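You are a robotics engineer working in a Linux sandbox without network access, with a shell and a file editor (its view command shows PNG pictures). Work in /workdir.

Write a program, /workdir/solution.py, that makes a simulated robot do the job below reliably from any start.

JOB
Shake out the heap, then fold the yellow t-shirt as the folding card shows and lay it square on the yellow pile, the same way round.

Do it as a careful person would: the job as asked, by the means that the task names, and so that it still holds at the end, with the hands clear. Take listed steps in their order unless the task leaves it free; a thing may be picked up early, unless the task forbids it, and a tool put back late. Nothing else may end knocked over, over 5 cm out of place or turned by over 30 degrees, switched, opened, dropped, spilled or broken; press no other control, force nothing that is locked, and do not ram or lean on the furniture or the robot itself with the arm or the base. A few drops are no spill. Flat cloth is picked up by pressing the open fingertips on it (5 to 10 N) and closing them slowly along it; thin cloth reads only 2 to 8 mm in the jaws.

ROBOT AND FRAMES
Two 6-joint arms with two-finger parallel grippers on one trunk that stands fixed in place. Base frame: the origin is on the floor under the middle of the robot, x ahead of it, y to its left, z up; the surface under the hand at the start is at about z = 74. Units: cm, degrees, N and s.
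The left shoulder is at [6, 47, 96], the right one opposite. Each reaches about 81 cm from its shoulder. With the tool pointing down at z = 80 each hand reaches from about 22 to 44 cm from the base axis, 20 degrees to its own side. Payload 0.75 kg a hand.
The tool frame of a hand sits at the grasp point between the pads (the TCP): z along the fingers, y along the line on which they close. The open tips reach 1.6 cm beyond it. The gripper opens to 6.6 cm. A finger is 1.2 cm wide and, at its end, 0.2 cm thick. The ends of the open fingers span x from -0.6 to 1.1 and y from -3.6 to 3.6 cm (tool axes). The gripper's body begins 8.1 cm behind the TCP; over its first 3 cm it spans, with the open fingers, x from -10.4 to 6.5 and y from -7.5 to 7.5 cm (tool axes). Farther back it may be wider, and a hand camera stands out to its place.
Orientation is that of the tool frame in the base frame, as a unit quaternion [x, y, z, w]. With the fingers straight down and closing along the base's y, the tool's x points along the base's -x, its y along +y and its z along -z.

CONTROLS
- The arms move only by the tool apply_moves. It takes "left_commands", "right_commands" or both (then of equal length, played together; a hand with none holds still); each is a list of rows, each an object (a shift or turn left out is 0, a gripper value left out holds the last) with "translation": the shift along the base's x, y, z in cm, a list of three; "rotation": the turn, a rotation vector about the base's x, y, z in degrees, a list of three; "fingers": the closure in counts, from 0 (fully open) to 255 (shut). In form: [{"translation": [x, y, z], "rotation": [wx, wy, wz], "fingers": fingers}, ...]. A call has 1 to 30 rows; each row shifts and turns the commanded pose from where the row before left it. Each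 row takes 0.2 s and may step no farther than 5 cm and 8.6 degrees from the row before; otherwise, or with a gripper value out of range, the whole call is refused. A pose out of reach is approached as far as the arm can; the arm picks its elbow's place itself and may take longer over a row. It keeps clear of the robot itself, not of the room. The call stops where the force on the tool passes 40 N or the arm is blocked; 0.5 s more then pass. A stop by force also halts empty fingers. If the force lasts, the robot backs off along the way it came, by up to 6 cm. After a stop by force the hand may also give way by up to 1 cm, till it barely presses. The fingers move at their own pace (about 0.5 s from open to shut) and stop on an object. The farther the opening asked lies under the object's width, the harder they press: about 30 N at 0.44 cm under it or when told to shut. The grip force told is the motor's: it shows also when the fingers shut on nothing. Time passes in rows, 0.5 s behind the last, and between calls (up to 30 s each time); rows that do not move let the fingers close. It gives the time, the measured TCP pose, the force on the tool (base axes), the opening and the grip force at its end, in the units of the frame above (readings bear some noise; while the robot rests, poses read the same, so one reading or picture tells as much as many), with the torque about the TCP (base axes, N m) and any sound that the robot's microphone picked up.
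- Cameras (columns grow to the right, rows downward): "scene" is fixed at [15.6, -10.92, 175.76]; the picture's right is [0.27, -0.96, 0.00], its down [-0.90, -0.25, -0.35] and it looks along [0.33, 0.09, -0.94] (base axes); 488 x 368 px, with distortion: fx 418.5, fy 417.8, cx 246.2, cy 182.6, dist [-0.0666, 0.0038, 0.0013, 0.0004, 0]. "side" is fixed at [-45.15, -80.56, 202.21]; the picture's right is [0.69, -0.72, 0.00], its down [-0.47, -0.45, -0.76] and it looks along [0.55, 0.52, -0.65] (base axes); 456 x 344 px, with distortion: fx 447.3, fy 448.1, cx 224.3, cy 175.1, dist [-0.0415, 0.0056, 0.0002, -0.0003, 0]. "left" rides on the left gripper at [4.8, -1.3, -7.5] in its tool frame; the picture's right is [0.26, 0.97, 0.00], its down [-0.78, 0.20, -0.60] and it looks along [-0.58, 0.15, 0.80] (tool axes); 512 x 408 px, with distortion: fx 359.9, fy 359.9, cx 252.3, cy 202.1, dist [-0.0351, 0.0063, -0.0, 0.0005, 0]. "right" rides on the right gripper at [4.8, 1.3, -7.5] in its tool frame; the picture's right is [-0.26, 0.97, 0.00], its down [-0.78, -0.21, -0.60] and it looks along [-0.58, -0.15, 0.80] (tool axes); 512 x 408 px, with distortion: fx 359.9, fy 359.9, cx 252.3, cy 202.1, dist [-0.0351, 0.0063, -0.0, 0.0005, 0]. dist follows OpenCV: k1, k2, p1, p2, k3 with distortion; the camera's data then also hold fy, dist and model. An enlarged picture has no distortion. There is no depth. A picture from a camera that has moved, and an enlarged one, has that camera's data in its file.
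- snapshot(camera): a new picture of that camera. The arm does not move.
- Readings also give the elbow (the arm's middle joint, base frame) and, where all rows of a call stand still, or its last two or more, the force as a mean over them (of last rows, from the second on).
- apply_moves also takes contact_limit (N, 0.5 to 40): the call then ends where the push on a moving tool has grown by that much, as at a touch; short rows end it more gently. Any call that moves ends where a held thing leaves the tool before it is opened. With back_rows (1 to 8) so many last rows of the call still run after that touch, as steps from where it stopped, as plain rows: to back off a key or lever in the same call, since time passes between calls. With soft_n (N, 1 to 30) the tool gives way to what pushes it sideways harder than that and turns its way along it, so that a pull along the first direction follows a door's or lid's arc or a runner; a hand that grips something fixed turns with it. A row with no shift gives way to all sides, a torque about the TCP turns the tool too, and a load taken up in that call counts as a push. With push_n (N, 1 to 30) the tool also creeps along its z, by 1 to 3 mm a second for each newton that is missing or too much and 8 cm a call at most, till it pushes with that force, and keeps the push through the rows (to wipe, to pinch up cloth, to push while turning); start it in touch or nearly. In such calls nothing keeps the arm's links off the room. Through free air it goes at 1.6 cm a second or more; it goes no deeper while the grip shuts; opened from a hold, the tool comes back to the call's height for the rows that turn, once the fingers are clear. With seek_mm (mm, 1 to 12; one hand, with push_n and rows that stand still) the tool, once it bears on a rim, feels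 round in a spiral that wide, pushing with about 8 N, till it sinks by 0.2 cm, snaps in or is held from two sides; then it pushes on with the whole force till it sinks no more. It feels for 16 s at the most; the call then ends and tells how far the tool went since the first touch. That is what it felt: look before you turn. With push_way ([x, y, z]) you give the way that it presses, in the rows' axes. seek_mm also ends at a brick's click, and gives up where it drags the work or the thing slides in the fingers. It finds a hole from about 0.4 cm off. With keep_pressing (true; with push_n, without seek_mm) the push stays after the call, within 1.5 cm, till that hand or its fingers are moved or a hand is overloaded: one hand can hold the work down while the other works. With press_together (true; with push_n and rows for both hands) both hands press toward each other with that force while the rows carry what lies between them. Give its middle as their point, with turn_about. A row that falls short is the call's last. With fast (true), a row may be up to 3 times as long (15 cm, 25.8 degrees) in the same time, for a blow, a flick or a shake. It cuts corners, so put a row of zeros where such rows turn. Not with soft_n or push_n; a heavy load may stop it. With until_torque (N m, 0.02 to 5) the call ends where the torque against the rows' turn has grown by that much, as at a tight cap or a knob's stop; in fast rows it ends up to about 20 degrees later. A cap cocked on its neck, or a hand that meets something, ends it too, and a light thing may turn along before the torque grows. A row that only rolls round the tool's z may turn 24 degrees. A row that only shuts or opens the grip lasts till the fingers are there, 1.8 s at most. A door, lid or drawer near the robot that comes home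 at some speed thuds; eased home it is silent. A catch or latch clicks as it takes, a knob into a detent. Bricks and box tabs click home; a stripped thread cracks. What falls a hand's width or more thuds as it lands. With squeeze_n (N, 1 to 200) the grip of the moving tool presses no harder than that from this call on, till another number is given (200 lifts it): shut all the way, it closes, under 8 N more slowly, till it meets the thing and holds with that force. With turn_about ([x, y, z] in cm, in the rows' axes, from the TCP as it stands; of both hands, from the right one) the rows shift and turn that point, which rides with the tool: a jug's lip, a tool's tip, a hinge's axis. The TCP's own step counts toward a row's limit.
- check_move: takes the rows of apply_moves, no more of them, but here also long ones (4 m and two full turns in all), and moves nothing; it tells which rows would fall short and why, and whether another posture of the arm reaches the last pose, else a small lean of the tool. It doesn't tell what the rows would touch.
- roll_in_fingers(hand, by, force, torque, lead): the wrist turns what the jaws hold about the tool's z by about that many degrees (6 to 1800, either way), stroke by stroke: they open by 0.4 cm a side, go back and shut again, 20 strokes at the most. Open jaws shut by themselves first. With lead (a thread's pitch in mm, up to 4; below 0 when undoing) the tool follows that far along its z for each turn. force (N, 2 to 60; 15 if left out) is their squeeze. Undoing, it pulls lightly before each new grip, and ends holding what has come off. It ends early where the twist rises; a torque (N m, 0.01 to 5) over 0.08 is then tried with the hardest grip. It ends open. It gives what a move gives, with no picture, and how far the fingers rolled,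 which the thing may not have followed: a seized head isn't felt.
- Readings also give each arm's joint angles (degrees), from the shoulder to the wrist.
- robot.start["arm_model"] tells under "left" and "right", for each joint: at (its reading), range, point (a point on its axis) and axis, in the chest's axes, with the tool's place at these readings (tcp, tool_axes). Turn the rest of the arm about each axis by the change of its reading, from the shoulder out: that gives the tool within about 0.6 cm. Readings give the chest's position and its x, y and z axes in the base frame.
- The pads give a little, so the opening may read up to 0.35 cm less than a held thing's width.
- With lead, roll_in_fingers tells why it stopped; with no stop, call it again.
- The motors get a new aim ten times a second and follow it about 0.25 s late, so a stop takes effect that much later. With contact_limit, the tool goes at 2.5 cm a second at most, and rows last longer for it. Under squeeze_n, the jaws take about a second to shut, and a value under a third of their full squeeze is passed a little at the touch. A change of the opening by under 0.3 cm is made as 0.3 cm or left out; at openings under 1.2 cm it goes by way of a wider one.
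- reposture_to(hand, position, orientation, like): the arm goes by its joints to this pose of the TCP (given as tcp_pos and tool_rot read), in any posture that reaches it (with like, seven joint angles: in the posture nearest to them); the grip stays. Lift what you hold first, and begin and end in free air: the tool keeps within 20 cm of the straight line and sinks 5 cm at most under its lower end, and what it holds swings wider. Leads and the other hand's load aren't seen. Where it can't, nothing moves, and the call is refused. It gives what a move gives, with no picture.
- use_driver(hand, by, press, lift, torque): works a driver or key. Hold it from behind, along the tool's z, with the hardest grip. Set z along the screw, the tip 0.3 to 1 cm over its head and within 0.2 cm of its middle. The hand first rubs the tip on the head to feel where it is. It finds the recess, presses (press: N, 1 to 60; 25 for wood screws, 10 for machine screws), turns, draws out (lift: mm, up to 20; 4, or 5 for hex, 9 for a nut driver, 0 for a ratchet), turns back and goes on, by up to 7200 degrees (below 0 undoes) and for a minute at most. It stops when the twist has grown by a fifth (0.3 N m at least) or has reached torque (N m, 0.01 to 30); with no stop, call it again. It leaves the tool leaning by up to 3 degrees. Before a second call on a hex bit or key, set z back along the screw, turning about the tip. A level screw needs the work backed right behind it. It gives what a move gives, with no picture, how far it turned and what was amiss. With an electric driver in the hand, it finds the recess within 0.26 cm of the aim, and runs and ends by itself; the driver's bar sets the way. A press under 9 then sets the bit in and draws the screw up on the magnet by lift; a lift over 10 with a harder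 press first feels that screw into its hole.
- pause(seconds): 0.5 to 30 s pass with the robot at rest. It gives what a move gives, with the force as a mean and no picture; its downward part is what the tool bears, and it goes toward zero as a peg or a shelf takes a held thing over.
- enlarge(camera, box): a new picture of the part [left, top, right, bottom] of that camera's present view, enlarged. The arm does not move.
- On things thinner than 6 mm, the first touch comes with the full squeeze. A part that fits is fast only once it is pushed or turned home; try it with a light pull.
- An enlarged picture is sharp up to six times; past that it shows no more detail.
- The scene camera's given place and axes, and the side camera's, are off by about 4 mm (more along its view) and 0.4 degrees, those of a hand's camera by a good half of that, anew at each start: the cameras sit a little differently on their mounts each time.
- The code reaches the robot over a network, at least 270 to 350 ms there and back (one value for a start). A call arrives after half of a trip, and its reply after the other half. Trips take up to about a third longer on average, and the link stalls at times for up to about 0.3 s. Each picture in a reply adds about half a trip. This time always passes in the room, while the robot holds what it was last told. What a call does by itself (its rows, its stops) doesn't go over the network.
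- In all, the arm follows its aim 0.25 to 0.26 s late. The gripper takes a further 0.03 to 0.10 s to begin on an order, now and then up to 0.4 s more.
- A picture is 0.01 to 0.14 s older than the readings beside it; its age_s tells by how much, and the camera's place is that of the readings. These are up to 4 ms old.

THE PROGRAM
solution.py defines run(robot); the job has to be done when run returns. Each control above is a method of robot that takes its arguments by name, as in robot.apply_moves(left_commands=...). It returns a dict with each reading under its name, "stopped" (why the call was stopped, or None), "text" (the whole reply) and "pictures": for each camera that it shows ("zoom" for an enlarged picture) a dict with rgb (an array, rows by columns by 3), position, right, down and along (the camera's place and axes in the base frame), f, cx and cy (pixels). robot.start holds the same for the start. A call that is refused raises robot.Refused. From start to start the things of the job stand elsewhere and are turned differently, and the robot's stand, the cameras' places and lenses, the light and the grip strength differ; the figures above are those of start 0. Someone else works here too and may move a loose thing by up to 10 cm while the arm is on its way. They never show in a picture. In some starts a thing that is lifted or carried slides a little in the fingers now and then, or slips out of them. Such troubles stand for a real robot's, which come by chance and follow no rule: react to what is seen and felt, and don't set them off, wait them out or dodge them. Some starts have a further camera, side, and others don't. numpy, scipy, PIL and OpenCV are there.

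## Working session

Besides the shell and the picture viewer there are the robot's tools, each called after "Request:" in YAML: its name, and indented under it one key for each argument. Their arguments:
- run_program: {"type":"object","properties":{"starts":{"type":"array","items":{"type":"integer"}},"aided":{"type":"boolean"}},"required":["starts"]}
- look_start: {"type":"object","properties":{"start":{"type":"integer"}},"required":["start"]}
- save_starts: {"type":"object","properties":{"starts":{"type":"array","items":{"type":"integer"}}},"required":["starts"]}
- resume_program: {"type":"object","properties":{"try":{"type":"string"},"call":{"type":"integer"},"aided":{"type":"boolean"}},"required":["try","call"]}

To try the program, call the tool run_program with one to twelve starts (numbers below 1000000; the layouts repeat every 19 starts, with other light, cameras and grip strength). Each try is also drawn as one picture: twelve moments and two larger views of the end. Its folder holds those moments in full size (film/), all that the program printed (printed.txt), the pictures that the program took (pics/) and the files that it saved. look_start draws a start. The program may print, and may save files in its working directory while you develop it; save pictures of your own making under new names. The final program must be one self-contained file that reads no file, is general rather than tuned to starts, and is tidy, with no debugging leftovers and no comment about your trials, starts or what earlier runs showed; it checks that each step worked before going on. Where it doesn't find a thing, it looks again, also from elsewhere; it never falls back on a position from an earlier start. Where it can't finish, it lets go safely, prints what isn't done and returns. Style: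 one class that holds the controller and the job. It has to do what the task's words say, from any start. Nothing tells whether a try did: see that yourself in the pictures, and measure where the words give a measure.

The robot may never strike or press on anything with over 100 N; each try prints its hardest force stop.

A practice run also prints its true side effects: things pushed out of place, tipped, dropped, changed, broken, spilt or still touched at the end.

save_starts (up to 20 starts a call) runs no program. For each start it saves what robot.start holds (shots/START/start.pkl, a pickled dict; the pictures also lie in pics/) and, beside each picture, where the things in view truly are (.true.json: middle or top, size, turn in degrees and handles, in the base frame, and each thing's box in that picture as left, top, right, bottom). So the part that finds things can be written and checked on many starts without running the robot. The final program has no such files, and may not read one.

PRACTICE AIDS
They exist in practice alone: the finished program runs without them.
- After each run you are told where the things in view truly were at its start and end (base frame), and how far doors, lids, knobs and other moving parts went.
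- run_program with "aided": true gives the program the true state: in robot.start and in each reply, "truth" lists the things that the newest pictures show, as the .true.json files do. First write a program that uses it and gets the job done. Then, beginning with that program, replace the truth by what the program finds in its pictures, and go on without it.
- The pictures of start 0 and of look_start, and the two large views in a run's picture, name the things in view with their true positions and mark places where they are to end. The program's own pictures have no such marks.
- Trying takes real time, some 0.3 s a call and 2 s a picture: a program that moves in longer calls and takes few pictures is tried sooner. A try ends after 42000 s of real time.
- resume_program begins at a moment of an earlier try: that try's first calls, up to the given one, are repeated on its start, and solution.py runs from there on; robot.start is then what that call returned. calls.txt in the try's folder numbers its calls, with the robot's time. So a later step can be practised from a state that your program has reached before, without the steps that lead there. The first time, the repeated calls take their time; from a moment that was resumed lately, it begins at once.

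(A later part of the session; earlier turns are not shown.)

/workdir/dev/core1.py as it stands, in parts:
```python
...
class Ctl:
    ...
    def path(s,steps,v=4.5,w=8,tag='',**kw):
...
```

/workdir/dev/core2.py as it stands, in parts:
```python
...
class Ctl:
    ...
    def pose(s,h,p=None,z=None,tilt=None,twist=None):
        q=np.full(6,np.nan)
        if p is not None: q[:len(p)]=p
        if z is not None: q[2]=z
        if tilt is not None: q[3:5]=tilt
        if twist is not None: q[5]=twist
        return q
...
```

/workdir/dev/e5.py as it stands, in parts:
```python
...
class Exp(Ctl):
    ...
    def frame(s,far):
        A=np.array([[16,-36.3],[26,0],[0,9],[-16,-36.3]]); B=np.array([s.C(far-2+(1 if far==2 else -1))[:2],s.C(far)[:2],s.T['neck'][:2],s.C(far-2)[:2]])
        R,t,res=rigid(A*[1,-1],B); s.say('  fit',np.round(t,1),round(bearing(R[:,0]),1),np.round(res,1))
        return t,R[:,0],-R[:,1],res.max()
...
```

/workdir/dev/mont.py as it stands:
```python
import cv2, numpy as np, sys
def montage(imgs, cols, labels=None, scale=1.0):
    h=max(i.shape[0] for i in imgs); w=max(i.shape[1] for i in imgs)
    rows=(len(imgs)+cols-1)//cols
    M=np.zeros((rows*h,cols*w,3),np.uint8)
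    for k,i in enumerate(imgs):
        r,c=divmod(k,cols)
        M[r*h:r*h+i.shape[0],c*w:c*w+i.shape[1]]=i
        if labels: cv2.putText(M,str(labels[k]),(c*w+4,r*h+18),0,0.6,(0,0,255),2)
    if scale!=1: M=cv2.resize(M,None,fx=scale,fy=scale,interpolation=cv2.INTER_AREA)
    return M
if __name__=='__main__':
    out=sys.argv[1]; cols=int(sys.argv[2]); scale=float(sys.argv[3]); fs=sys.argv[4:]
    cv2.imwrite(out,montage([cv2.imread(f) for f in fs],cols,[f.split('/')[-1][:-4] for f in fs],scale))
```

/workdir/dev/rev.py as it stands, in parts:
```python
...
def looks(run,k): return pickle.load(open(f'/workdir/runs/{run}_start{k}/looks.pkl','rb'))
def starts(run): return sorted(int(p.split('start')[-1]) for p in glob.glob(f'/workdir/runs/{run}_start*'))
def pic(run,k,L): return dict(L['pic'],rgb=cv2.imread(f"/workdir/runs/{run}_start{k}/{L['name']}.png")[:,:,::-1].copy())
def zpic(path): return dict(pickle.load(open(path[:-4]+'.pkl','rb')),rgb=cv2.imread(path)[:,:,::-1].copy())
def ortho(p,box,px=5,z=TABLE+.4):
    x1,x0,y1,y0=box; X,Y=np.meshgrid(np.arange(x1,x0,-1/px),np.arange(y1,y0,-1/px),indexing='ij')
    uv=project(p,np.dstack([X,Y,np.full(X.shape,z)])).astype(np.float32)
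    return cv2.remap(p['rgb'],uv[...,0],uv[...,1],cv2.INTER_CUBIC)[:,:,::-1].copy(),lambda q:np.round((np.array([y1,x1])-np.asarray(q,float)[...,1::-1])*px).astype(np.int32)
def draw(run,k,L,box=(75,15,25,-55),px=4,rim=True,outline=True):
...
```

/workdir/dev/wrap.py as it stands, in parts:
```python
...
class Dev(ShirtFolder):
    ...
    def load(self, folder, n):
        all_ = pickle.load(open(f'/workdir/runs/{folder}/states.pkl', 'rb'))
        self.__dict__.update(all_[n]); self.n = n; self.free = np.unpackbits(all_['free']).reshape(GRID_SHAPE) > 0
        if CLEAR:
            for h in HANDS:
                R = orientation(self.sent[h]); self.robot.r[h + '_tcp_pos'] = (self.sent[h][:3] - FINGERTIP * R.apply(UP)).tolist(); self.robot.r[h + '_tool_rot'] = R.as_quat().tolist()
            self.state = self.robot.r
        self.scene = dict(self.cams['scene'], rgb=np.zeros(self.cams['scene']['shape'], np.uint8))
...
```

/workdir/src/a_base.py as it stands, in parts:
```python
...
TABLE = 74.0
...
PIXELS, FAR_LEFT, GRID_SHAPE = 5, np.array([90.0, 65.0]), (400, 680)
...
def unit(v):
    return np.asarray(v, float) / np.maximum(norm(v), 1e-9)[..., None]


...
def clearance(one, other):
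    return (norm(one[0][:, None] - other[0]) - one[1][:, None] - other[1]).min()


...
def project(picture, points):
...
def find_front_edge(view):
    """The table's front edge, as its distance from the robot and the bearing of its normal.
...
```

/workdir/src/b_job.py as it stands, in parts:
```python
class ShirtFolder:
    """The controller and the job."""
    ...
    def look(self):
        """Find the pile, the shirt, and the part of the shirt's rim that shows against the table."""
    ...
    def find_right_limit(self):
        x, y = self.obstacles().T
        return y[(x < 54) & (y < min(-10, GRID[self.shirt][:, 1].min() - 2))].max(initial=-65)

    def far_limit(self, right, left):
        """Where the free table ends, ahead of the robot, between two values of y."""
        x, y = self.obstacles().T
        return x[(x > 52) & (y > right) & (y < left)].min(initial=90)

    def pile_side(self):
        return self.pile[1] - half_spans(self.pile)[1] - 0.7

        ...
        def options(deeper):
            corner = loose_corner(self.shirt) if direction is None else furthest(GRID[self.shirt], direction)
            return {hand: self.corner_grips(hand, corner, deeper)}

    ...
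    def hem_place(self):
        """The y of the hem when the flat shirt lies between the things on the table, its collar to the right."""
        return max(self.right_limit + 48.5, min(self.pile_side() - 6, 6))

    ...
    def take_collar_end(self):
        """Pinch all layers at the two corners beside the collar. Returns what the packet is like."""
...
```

View /workdir/tmp/a.png

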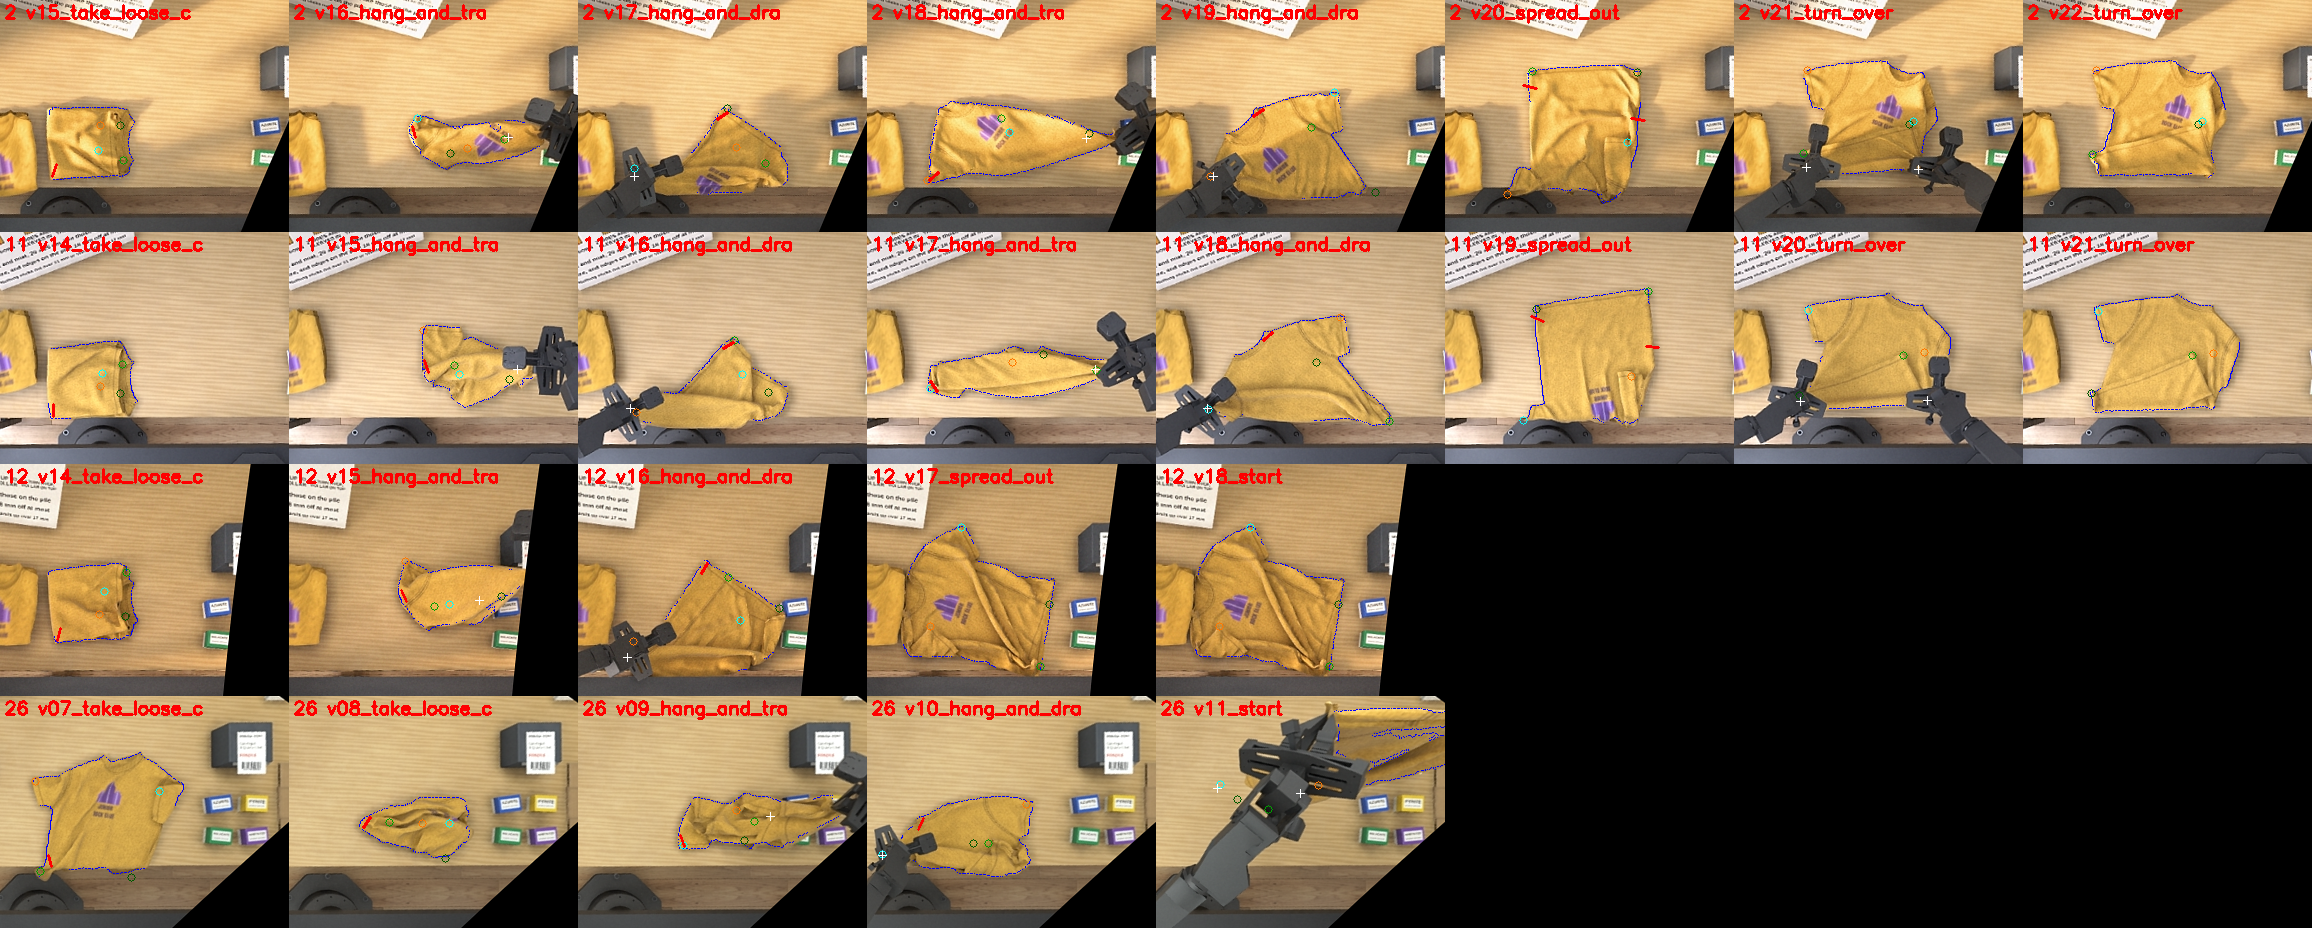

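```bash
cd /workdir; ls runs/039_start3/pics | head -80 | tr '\n' ' '; echo; sed -n 70,84p runs/039_start3/calls.txt | cut -c1-200; cat > tmp/t1.py <<'E'
import sys; sys.path.insert(0,'/workdir/dev')
from rev import *
from geo import load_pic
exec(open('/workdir/src/b_job.py').read())
import json
for k in list(range(19))+[22,26]:
    st=pickle.load(open(f'/workdir/shots/{k}/start.pkl','rb'))
    class R: start=st
    f=ShirtFolder(R)
    p=sorted(glob.glob(f'runs/*_start{k}/v01_survey.png'))
    if p:
        L=pickle.load(open(os.path.dirname(p[-1])+'/looks.pkl','rb'))[0]; sc=dict(L['pic'],rgb=cv2.imread(p[-1])[:,:,::-1].copy())
    else: sc=st['pictures']['scene']
    f.snapshot=lambda c: sc
    f.look(); f.edge,turn=find_front_edge(f.view); f.free=f.view.wood|f.view.yellow|f.view.purple
    T=json.load(open(f'/workdir/shots/{k}/pics/000_scene.true.json'))['things']
    card=[t for t in T if 'card' in t['name']]
    try:
        f.right_limit=f.find_right_limit(); y=f.hem_place()
        print(k,bool(p),'edge',f.edge,'right',round(f.right_limit,1),'hem y',round(y,1),'pile side',round(f.pile_side(),1),'far',[round(f.far_limit(a,b),1) for a,b in((y-10,y+3),(y-25,y-10),(y-45,y-25))],[(c.get('centre'),c.get('yaw'),c.get('size')) for c in card])
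    except Exception as e: print(k,e,[(c.get('centre'),c.get('yaw')) for c in card])
E
python tmp/t1.py
```

```text
000_left.json 000_left.png 000_right.json 000_right.png 000_scene.json 000_scene.png 000_side.json 000_side.png 002_scene.json 002_scene.png 004_zoom.json 004_zoom.png 007_zoom.json 007_zoom.png 009_zoom.json 009_zoom.png 012_zoom.json 012_zoom.png 014_zoom.json 014_zoom.png 016_zoom.json 016_zoom.png 019_zoom.json 019_zoom.png 021_zoom.json 021_zoom.png 023_zoom.json 023_zoom.png 026_zoom.json 026_zoom.png 028_zoom.json 028_zoom.png 030_zoom.json 030_zoom.png 034_zoom.json 034_zoom.png 037_zoom.json 037_zoom.png 039_zoom.json 039_zoom.png 041_zoom.json 041_zoom.png 044_zoom.json 044_zoom.png 046_zoom.json 046_zoom.png 049_zoom.json 049_zoom.png 051_zoom.json 051_zoom.png 054_zoom.json 054_zoom.png 056_zoom.json 056_zoom.png 058_zoom.json 058_zoom.png 061_scene.json 061_scene.png 070_scene.json 070_scene.png 081_scene.json 081_scene.png 093_scene.json 093_scene.png 100_scene.json 100_scene.png 104_scene.json 104_scene.png 110_scene.json 110_scene.png 114_scene.json 114_scene.png 120_scene.json 120_scene.png 125_scene.json 125_scene.png 131_scene.json 131_scene.png 135_scene.json 135_scene.png 
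70 127.8 s apply_moves
71 133.5 s apply_moves
72 135.9 s apply_moves
73 138.8 s apply_moves
74 139.2 s snapshot
75 142.6 s apply_moves
76 149.5 s apply_moves
77 152.7 s apply_moves
78 157.5 s apply_moves
79 157.8 s snapshot
80 160.8 s apply_moves
81 163.3 s apply_moves
82 165.7 s apply_moves
83 166.0 s snapshot
84 169.6 s apply_moves
0 True edge 25.5 right -49.2 hem y 6 pile side 13.7 far [np.float64(65.2), np.float64(65.0), np.float64(90.0)] [([73.0, 14.4, 88.5], -95.0, [42.0, 13.6, 29.0])]
1 True edge 25.5 right -49.6 hem y 3.5 pile side 9.5 far [np.float64(64.6), np.float64(90.0), np.float64(90.0)] []
2 True edge 25.25 right -48.8 hem y 6 pile side 14.3 far [np.float64(71.4), np.float64(68.8), np.float64(78.2)] []
3 True edge 24.0 right -48.8 hem y 5.8 pile side 11.8 far [np.float64(66.2), np.float64(90.0), np.float64(90.0)] []
4 True edge 20.0 right -44.6 hem y 6 pile side 24.8 far [np.float64(58.4), np.float64(62.2), np.float64(66.4)] [([67.6, 3.0, 88.5], -74.0, [42.0, 13.6, 29.0])]
5 True edge 25.0 right -36.4 hem y 12.1 pile side 33.0 far [np.float64(69.0), np.float64(90.0), np.float64(90.0)] [([79.0, 29.4, 88.5], -98.0, [42.0, 13.6, 29.0])]
6 True edge 25.75 right -50.0 hem y 6 pile side 14.3 far [np.float64(70.8), np.float64(67.4), np.float64(73.6)] []
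7 False edge 30.0 right -10.2 hem y 38.3 pile side 26.4 far [np.float64(79.8), np.float64(81.0), np.float64(83.0)] []
8 True edge 19.75 right -43.8 hem y 6 pile side 20.4 far [np.float64(68.4), np.float64(88.6), np.float64(88.6)] [([75.4, 21.9, 88.5], -87.0, [42.0, 13.6, 29.0])]
9 True edge 29.5 right -54.4 hem y 1.1 pile side 7.1 far [np.float64(76.2), np.float64(77.8), np.float64(90.0)] []
10 False edge 20.0 right -12.8 hem y 35.7 pile side 16.6 far [np.float64(69.2), np.float64(52.2), np.float64(71.6)] []
11 True edge 25.5 right -59.2 hem y 3.8 pile side 9.8 far [np.float64(69.6), np.float64(74.6), np.float64(90.0)] [([76.3, 7.4, 88.5], -70.0, [42.0, 13.6, 29.0])]
12 True edge 19.75 right -34.2 hem y 14.3 pile side 28.3 far [np.float64(61.0), np.float64(88.8), np.float64(90.0)] [([70.9, 28.2, 88.5], -97.0, [42.0, 13.6, 29.0])]
13 'NoneType' object is not subscriptable [([65.2, 48.2, 88.5], -33.0)]
14 True edge 30.75 right -53.6 hem y 3.6 pile side 9.6 far [np.float64(69.4), np.float64(74.0), np.float64(79.2)] []
15 True edge 21.0 right -43.4 hem y 6 pile side 16.8 far [np.float64(65.4), np.float64(90.0), np.float64(90.0)] []
16 True edge 25.75 right -39.4 hem y 9.1 pile side 20.4 far [np.float64(63.8), np.float64(74.6), np.float64(90.0)] [([73.7, 20.7, 88.5], -101.0, [42.0, 13.6, 29.0])]
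17 True edge 20.25 right -43.4 hem y 6 pile side 22.4 far [np.float64(65.6), np.float64(90.0), np.float64(90.0)] [([69.3, 21.8, 88.5], -77.0, [42.0, 13.6, 29.0])]
18 False edge 26.25 right -14.2 hem y 34.3 pile side 18.5 far [np.float64(71.6), np.float64(52.2), np.float64(52.2)] []
22 False edge 26.0 right -27.6 hem y 20.9 pile side 11.8 far [np.float64(69.8), np.float64(52.2), np.float64(90.0)] []
26 True edge 30.25 right -34.4 hem y 14.1 pile side 26.8 far [np.float64(82.2), np.float64(90.0), np.float64(90.0)] []
```

```bash
cd /workdir; cat > tmp/t1.py <<'E'
import sys; sys.path.insert(0,'/workdir/dev')
from rev import *
ims=[];lab=[]
for k in starts('039'):
    Ls=looks('039',k); i=[j for j,L in enumerate(Ls) if 'spread' in L['name']][0]
    for L in Ls[i-3:i+1]:
        ims.append(draw('039',k,L,box=(75,12,28,-55),px=3.2,outline=False)); lab.append(f"{k} {L['name'][:16]}")
cv2.imwrite('/workdir/tmp/a.png',montage(ims,8,lab,1))
E
python tmp/t1.py
```

```text
(no output)
```

View /workdir/tmp/a.png

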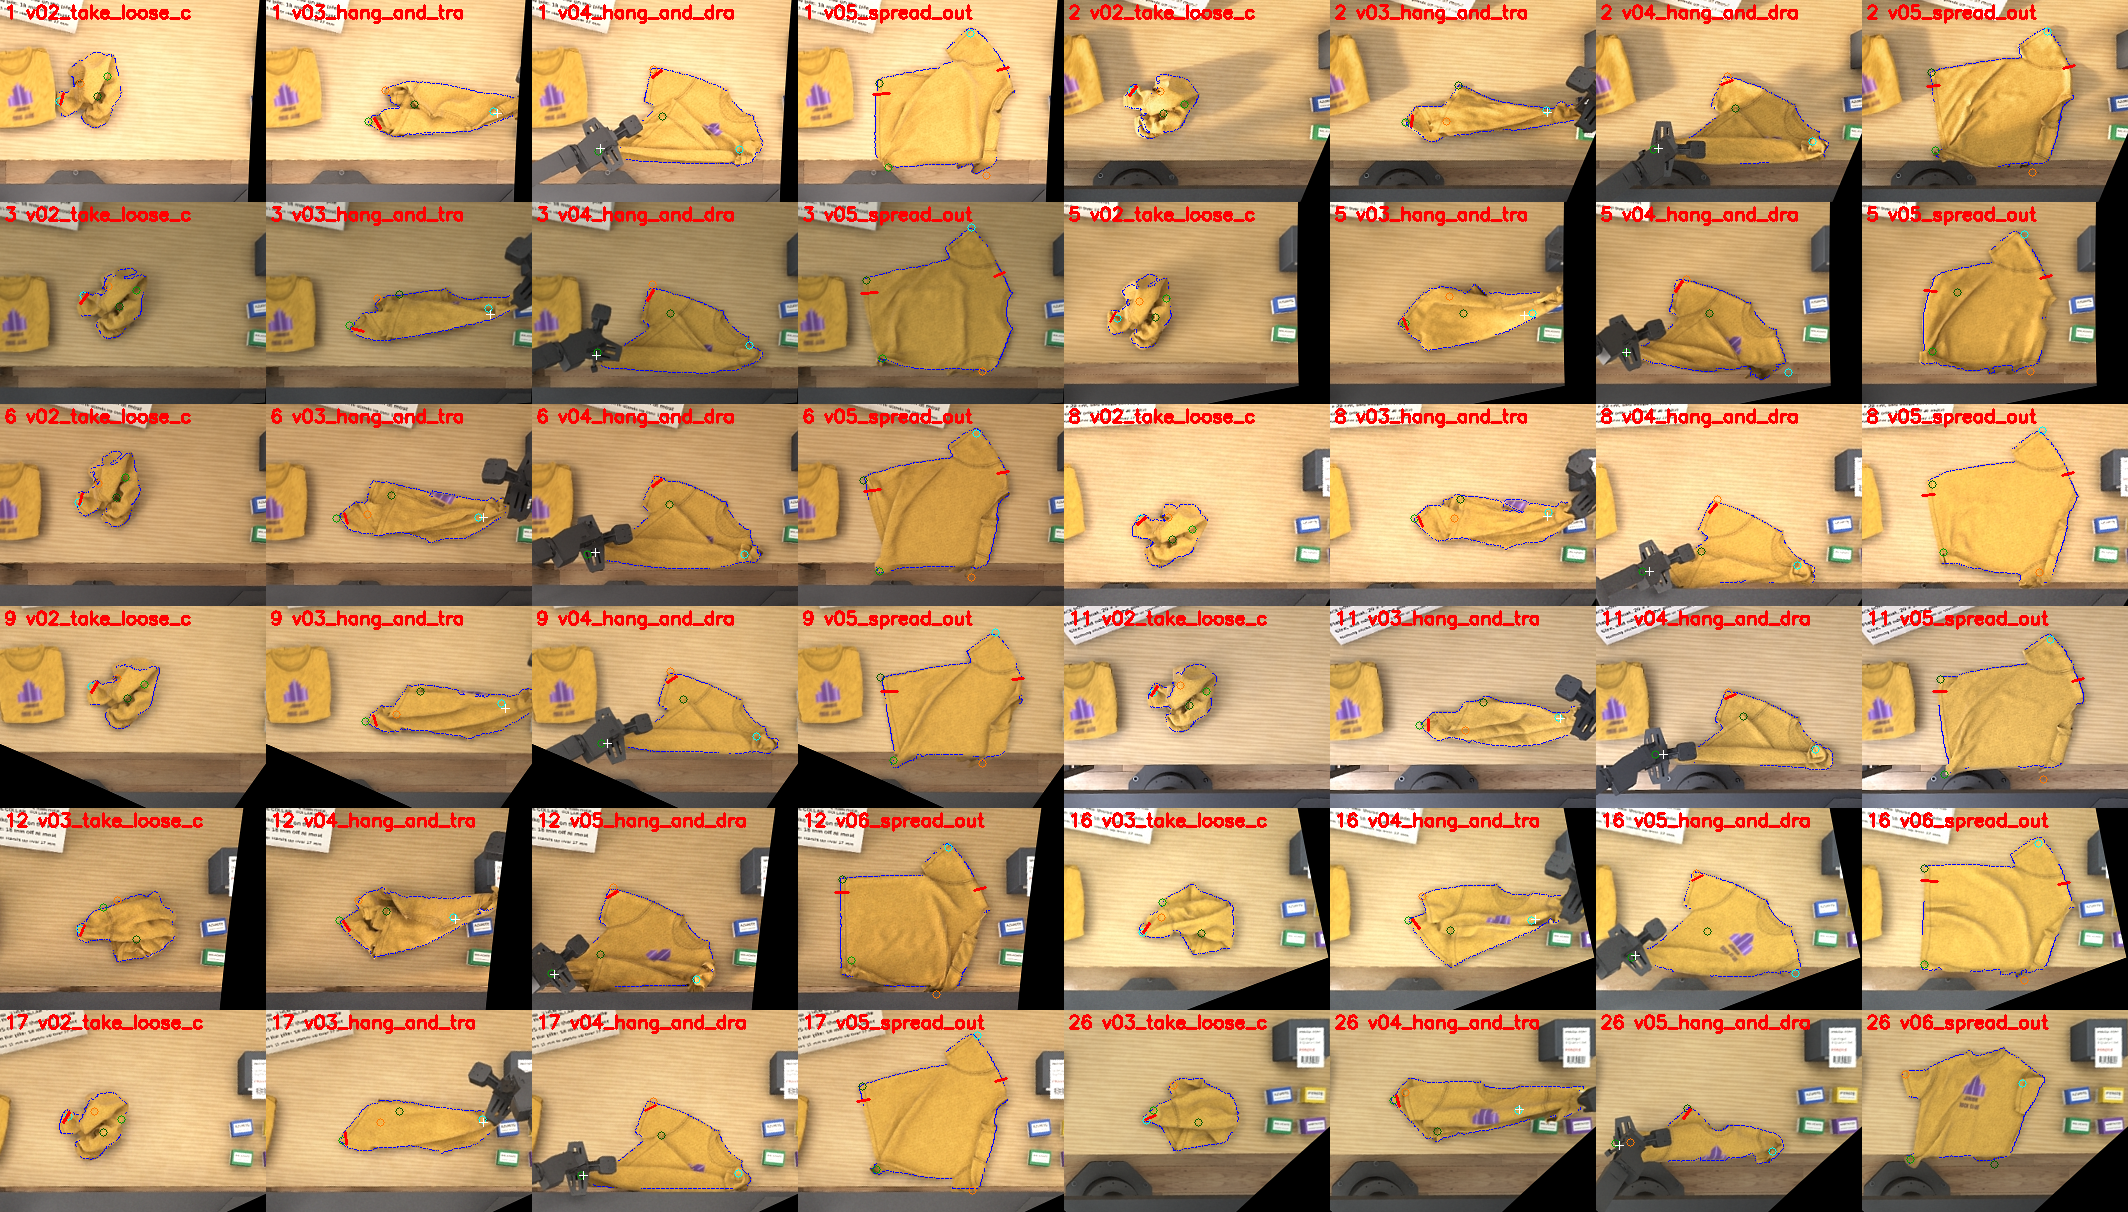

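```bash
cd /workdir; for k in 3 9 16; do echo "### $k park errors"; grep -E '^     [lr] \[(1[789]|2[0-3])\.[0-9], -?6[0-9]\.' runs/039_start$k/log.txt | sed -E 's/^ +([lr]).*err (\[[^]]*\]).*/\1\2/' | tr -d ' ' | tr '\n' ' '; echo; done; echo; awk '/== fold_hem/{c++} c==1' runs/039_start9/log.txt | sed -E "s/left joints allow.*//; s/right joints allow.*//; s/T \[\[.*\]\] neck/ neck/" | cut -c1-200 | head -32; grep -h -o -E "(left|right) hand out of reach[^|]*" runs/039_start*/log.txt | sed -E 's/rows? [0-9, to]+//g' | cut -c1-160 | sort | uniq -c
```

```text
### 3 park errors
l[-0.3,-0.6,0.3] r[-0.3,0.6,-0.1] r[0.1,0.3,-0.0] l[-0.2,-0.3,0.3] r[0.2,0.5,-0.2] l[-0.3,0.3,0.7] r[0.2,0.2,0.2] l[-0.8,-0.2,0.9] r[0.2,-0.1,0.3] l[-1.3,-0.2,0.2] r[0.2,-0.0,-0.2] l[-1.0,-0.1,0.6] r[0.2,-0.3,0.4] l[-1.0,-0.0,0.7] r[0.1,-0.4,0.0] l[-1.1,-0.5,0.9] r[0.2,-0.2,0.2] l[-1.6,-0.9,1.1] r[0.1,0.1,0.1] l[-1.2,-0.4,0.8] r[-0.3,-0.6,0.4] 
### 9 park errors
l[-0.4,-0.5,0.3] r[0.1,0.3,0.3] r[-0.2,0.2,-0.2] l[-0.4,-0.6,0.2] r[0.1,0.4,0.4] l[-0.3,-0.3,0.9] r[-0.0,0.0,0.2] l[0.1,-0.2,0.8] l[0.1,-0.3,0.1] l[0.1,-0.5,-2.8] r[2.0,0.9,-1.2] l[-0.0,-0.0,-2.5] l[0.4,-0.3,0.1] r[2.1,1.7,0.7] l[-0.1,-0.1,-0.6] l[0.0,0.1,0.1] l[0.4,-0.4,-0.1] r[2.2,1.8,-0.3] 
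### 16 park errors
l[0.2,-0.4,0.7] r[-0.3,1.2,-0.0] l[0.0,-0.9,-0.1] r[0.0,0.6,-0.0] l[0.0,-0.3,0.4] r[-0.1,0.4,0.4] l[0.7,-0.5,0.7] r[-0.0,0.4,0.3] l[0.2,-0.5,-0.0] r[-0.1,0.3,0.1] l[0.6,-0.3,0.1] r[0.2,-0.1,0.1] l[0.5,-0.1,-0.3] l[0.6,-0.1,0.0] l[0.3,-0.1,-0.1] r[0.1,-0.2,-0.1] l[0.2,-0.1,0.0] l[-0.1,-0.1,0.2] 

== fold_hem call 105 wall 2872 t 205.3
  pinch {'left': [47.9, -1.4, 74.0, 15.3, -8.4, -5.1], 'right': [34.3, -2.2, 74.0, 14.7, -9.5, 170.7]} [4.0, 4.0]
[106] fold_hem 16r wall 2889 t 210.3  
     l [48.4, 1.2, 74.7, 15.7, -8.9, -2.7] err [0.3, 0.7, -1.9] F [-5.5, 5.5, 12.9] w 4.01 q [48, 58, 0, 55, -7, 50, 49]
     r [36.5, -0.1, 75.2, 12.8, -11.0, 166.7] err [2.0, 0.1, -1.4] F [0.1, 1.6, 1.4] w 4.03 q [64, 60, 0, 50, -16, 72, -98]
[107] fold_hem 10r push wall 2967 t 213.1  
     l [48.2, -1.8, 75.0, 18.3, -12.0, -2.9] err [0.7, 0.9, -2.1] F [-3.2, 5.3, 8.6] w 0.5 q [51, 60, 0, 51, -8, 48, 52]
     r [34.6, -2.4, 74.4, 13.4, -10.3, 167.0] err [2.5, 0.5, -2.2] F [2.8, 3.7, 8.0] w 0.43 q [64, 53, 0, 65, -17, 63, -95]
  widths [0.5, 0.43] {'left': [0.3, -0.4], 'right': [0.3, -0.2]} gap 13.6
[108] fold_hem 12r wall 3049 t 216.5  
     l [45.9, 23.6, 92.9, 14.1, -8.7, -3.0] err [-0.1, 0.1, -0.8] F [3.4, -1.6, -0.4] w 0.43 q [29, 12, 0, 98, 1, 53, 26]
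     r [32.8, 23.2, 92.2, 31.3, 46.6, 167.2] err [2.4, -0.1, -0.9] F [0.3, -0.6, 1.6] w 0.41 q [73, 57, 0, 41, -27, 27, -76]
  look v13_fold_hem 109  neck [39.1, -13.9, 74.2] open 0.44 top 94.0 pile [48.9, 24.9, -9.0]
  needed [-1.1, 33.7] height 19.3
  match [40.6, -0.9, -90.3] -> [38.8, -3.1, -88.3]
[110] fold_hem 16r wall 3158 t 221.3  right hand out of reach, approached as far as the arm can: row 16 (row 16: joint 6 at its end (1 is at the shoulder); short by 1.1 cm and 1.0 degrees) | 
     l [46.2, -7.8, 77.3, 13.8, -28.3, 11.0] err [0.1, 0.9, -0.7] F [-2.0, 3.1, 0.8] w 0.43 q [51, 60, 0, 51, 11, 39, 55]
     r [34.2, -8.2, 79.3, 4.0, 27.0, 188.5] err [1.7, 1.2, 1.3] F [0.2, 0.4, 1.1] w 0.41 q [48, 27, 0, 110, 39, 21, -175]
[111] fold_hem 6r wall 3343 t 228.5  
     l [44.2, -5.4, 83.8, 12.4, -27.0, 10.8] err [-0.6, 0.7, -2.9] F [0.1, 0.0, -1.2] w 3.24 q [51, 47, 0, 61, 11, 43, 56]
     r [33.3, -11.4, 86.5, 2.6, 26.2, 188.6] err [1.3, 0.6, -0.2] F [-0.3, 0.5, -2.0] w 3.22 q [45, 14, 0, 113, 30, 32, -167]
[112] fold_hem 15r wall 3348 t 232.4  
     l [20.4, 61.7, 104.1, 0.6, -1.1, 49.3] err [0.4, -0.3, 0.1] F [-0.5, -1.2, -1.6] w 3.24 q [-47, -28, 0, 117, 2, 91, 2]
     r [22.0, -64.3, 104.7, 1.0, 0.4, -57.3] err [2.1, 1.7, 0.7] F [-0.9, 1.2, -1.1] w 3.22 q [-48, -24, 0, 113, 2, 87, 9]
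  look v14_fold_hem 113  neck [39.1, -13.9, 74.2] open 0.29 top 79.5 pile [48.9, 25.0, -9.0]
  ends [-13.9, 12.0] sides [-10.1, 10.4]
== fetch_pile call 114 wall 3350 t 232.4
  push [171.0, 8.0, 0.0, 24.0] left [63.9, 22.6, 75.1, 15.8, -2.5, -9.0]
[115] fetch_pile 11r wall 3352 t 236.6  
     l [63.6, 23.1, 75.6, 14.9, -3.2, -7.1] err [-0.3, 0.5, -0.5] F [-2.0, 1.0, 1.1] w 6.6 q [23, 59, 0, 50, -3, 56, 17]
[116] fetch_pile 10r wall 3358 t 239.4  
     l [55.4, 24.3, 75.4, 15.0, -3.3, -7.1] err [-0.6, 0.4, -0.2] F [-3.7, 1.9, 1.1] w 6.6 q [25, 43, 0, 83, -5, 39, 22]
      1 left hand out of reach, approached as far as the arm can: (: the arm would meet the robot's body; short by 3.1 cm and 1.0 degrees) 
      1 left hand out of reach, approached as far as the arm can: (: the arm would meet the robot's body; short by 3.6 cm and 0.0 degrees) 
      1 right hand out of reach, approached as far as the arm can: (: joint 6 at its end (1 is at the shoulder); short by 0.8 cm and 2.0 degrees) 
      2 right hand out of reach, approached as far as the arm can: (: joint 6 at its end (1 is at the shoulder); short by 1.1 cm and 1.0 degrees) 
      1 right hand out of reach, approached as far as the arm can: (: joint 6 at its end (1 is at the shoulder); short by 1.5 cm and 1.0 degrees) 
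      1 right hand out of reach, approached as far as the arm can: (: joint 6 at its end (1 is at the shoulder); short by 2.3 cm and 1.0 degrees) 
      1 right hand out of reach, approached as far as the arm can: (: the arm would meet the robot's body; short by 0.6 cm and 0.0 degrees) 
```

```bash
cd /workdir; cat > dev/off.py <<'E'
"""Offline: rebuild the controller's state at a saved look. f=restore(run,k,name)"""
import sys; sys.path.insert(0,'/workdir/dev')
from rev import *
exec(open('/workdir/src/b_job.py').read())
def restore(run,k,name):
    L=[L for L in looks(run,k) if re.search(name,L['name'])][0] if isinstance(name,str) else name
    st=pickle.load(open(f'/workdir/shots/{k if k<38 else k%19}/start.pkl','rb'))
    class R: start=st
    f=ShirtFolder(R); all_=pickle.load(open(f'/workdir/runs/{run}_start{k}/states.pkl','rb'))
    f.__dict__.update(all_[L['call']]); f.free=np.unpackbits(all_['free']).reshape(GRID_SHAPE)>0
    sc=pic(run,k,L); f.snapshot=lambda c: sc
    f.look(); f.L=L; f.all=all_
    return f
E
cat > tmp/t1.py <<'E'
import sys; sys.path.insert(0,'/workdir/dev')
from off import *
for k in (2,12,6,9,16,17):
    L=[L for L in looks('039',k) if 'fetch' in L['name']][-1]
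    f=restore('039',k,L)
    def take(options,**kw):
        o={h:list(g) for h,g in options(0).items()}
        best=max((clearance(a.bulk,b.bulk) for a in o['left'] for b in o['right']),default=None)
        print(k,{h:len(g) for h,g in o.items()},best,f.frame.round(1), {h:(g[0].pose.round(1) if g else None) for h,g in o.items()})
    f.take=take
    f.take_collar_end()
E
python tmp/t1.py
```

```text
2 {'left': 0, 'right': 57} None [ 37.8  -2.1 -88.1] {'left': None, 'right': array([45.2, -8.1, 74. , -4.7,  6.5, 35.8])}
12 {'left': 0, 'right': 52} None [ 39.4  -2.4 -83.4] {'left': None, 'right': array([47.5, -7.8, 74. , -5.2,  6.1, 40.4])}
6 {'left': 11, 'right': 59} 6.6540506167164475 [ 37.4  -2.3 -86.2] {'left': array([ 33.2,  -9.3,  74. ,  23.6,  -7.1, -43.2]), 'right': array([45.3, -8.5, 74. , -5. ,  6.3, 38.4])}
9 {'left': 3, 'right': 52} 6.385441257524783 [ 38.8  -3.1 -88.3] {'left': array([ 32. ,  -9.4,  74. ,  21.7,  -7.2, -47.2]), 'right': array([46.2, -9. , 74. , -4.9,  6.4, 37.4])}
16 {'left': 6, 'right': 53} 6.808341544852131 [ 38.6  -1.  -84.9] {'left': array([ 31.5,  -8.7,  74. ,  20.6,  -4.7, -44.4]), 'right': array([45.7, -7.4, 74. , -5. ,  6.2, 38.9])}
17 {'left': 7, 'right': 55} 6.702027396800788 [ 37.5  -1.1 -91.4] {'left': array([ 31.6,  -7.3,  74. ,  19. ,  -4.1, -46.8]), 'right': array([46. , -7.7, 74. , -4.3,  6.7, 32.5])}
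```

```bash
cd /workdir; cat > dev/stereo.py <<'E'
"""python dev/stereo.py folder:tag ... -> height maps from the scene and side closeups, tmp/a.png"""
import sys; sys.path.insert(0,'/workdir/dev')
from rev import *
def flat(p,box,px,z,off=(0,0)):
    x1,x0,y1,y0=box; X,Y=np.meshgrid(np.arange(x1,x0,-1/px),np.arange(y1,y0,-1/px),indexing='ij')
    uv=project(p,np.dstack([X+off[0],Y+off[1],np.full(X.shape,z)])).astype(np.float32)
    return cv2.remap(p['g'],uv[...,0],uv[...,1],cv2.INTER_LINEAR)
def hp(a,s1=1.0,s2=4):
    a=cv2.GaussianBlur(a,(0,0),s1)-cv2.GaussianBlur(a,(0,0),s2); return a/np.sqrt(cv2.GaussianBlur(a*a,(0,0),5)+1e-6)
def heights(A,B,c,z0,half=16,px=10):
    for p in (A,B): p['g']=np.log(p['rgb'][...,:2].astype(np.float32).sum(-1)+20)
    box=(c[0]+half,c[0]-half,c[1]+half,c[1]-half); zs=np.arange(z0-2,z0+7,0.1)
    base=(np.array(B['position'])-c3(c,z0))[:2]/(B['position'][2]-z0)-(np.array(A['position'])-c3(c,z0))[:2]/(A['position'][2]-z0)
    n=unit([-base[1],base[0]])
    a=[hp(flat(A,box,px,z)) for z in zs]
    def vol(o,step=1): return np.array([cv2.GaussianBlur(a[i]*hp(flat(B,box,px,zs[i],o*n)),(0,0),7) for i in range(0,len(zs),step)])
    best=max(np.arange(-2,2.01,0.2),key=lambda o: vol(o,3).max(0)[70:-70,70:-70].mean())
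    best=max(best+np.arange(-.15,.16,.05),key=lambda o: vol(o,2).max(0)[70:-70,70:-70].mean())
    v=vol(best); return zs[v.argmax(0)],v.max(0),box,best
def c3(c,z): return np.array([c[0],c[1],z])
if __name__=='__main__':
    ims=[];lab=[]
    for arg in sys.argv[1:]:
        folder,tag=arg.split(':'); A,B=(zpic(sorted(glob.glob(f'/workdir/runs/{folder}/z_{tag}*_{c}.png'))[0]) for c in('scene','side'))
        z0=TABLE+(0 if tag in('hem','far') else 4.1)
        ray=np.array(A['along'])+np.array(A['right'])*(A['rgb'].shape[1]/2-A['cx'])/A['f']+np.array(A['down'])*(A['rgb'].shape[0]/2-A['cy'])/A['f']
        c=(A['position']+ray*(z0-A['position'][2])/ray[2])[:2]
        h,s,box,o=heights(A,B,c,z0); inner=h[80:-80,80:-80][s[80:-80,80:-80]>.35]; med=np.median(inner)
        print(arg,'offset',round(o,2),'median',round(med-z0,1),'rel pct',np.round(np.percentile(inner-med,[2,10,90,98,99.5]),1))
        col=cv2.applyColorMap(np.clip((h-med+2)/4*255,0,255).astype(np.uint8),cv2.COLORMAP_TURBO); col[s<.35]=0
        ims+= [ortho(A,box,10,z0+2.6)[0],col]; lab+=[arg,'+-2 cm']
    cv2.imwrite('/workdir/tmp/a.png',montage(ims,6,lab,1))
E
time python dev/stereo.py 039_start16:stack 039_start17:stack 039_start16:end 039_start17:end; ls runs/038_start3 runs/036_start3
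```

```text
039_start16:stack offset -0.0 median 3.1 rel pct [-1.4 -0.7  2.   2.3  2.4]
039_start17:stack offset 0.6 median 3.9 rel pct [-1.7 -0.9  1.6  1.9  1.9]
039_start16:end offset 0.05 median 3.1 rel pct [-1.4 -0.6  2.   2.3  2.4]
039_start17:end offset 0.65 median 3.8 rel pct [-1.7 -0.8  1.6  2.   2.1]
runs/036_start3:
calls.txt
film
film.png
log.txt
looks.pkl
pics
printed.txt
solution.py
states.pkl
v01_start.png
v02_start.png
z_down_scene.pkl
z_down_scene.png
z_down_side.pkl
z_down_side.png
z_free_scene.pkl
z_free_scene.png
z_free_side.pkl
z_free_side.png
z_hang_left.png
z_hang_right.png
z_hang_scene.pkl
z_hang_scene.png
z_hang_side.pkl
z_hang_side.png

runs/038_start3:
calls.txt
film
film.png
log.txt
looks.pkl
pics
printed.txt
solution.py
states.pkl
v01_start.png
z_down_scene.pkl
z_down_scene.png
z_down_side.pkl
z_down_side.png
z_free_scene.pkl
z_free_scene.png
z_free_side.pkl
z_free_side.png
z_soft_right.png
z_soft_scene.pkl
z_soft_scene.png
z_wide_right.png
z_wide_scene.pkl
z_wide_scene.png
real	0m15.349s
user	0m15.998s
sys	0m0.999s
```

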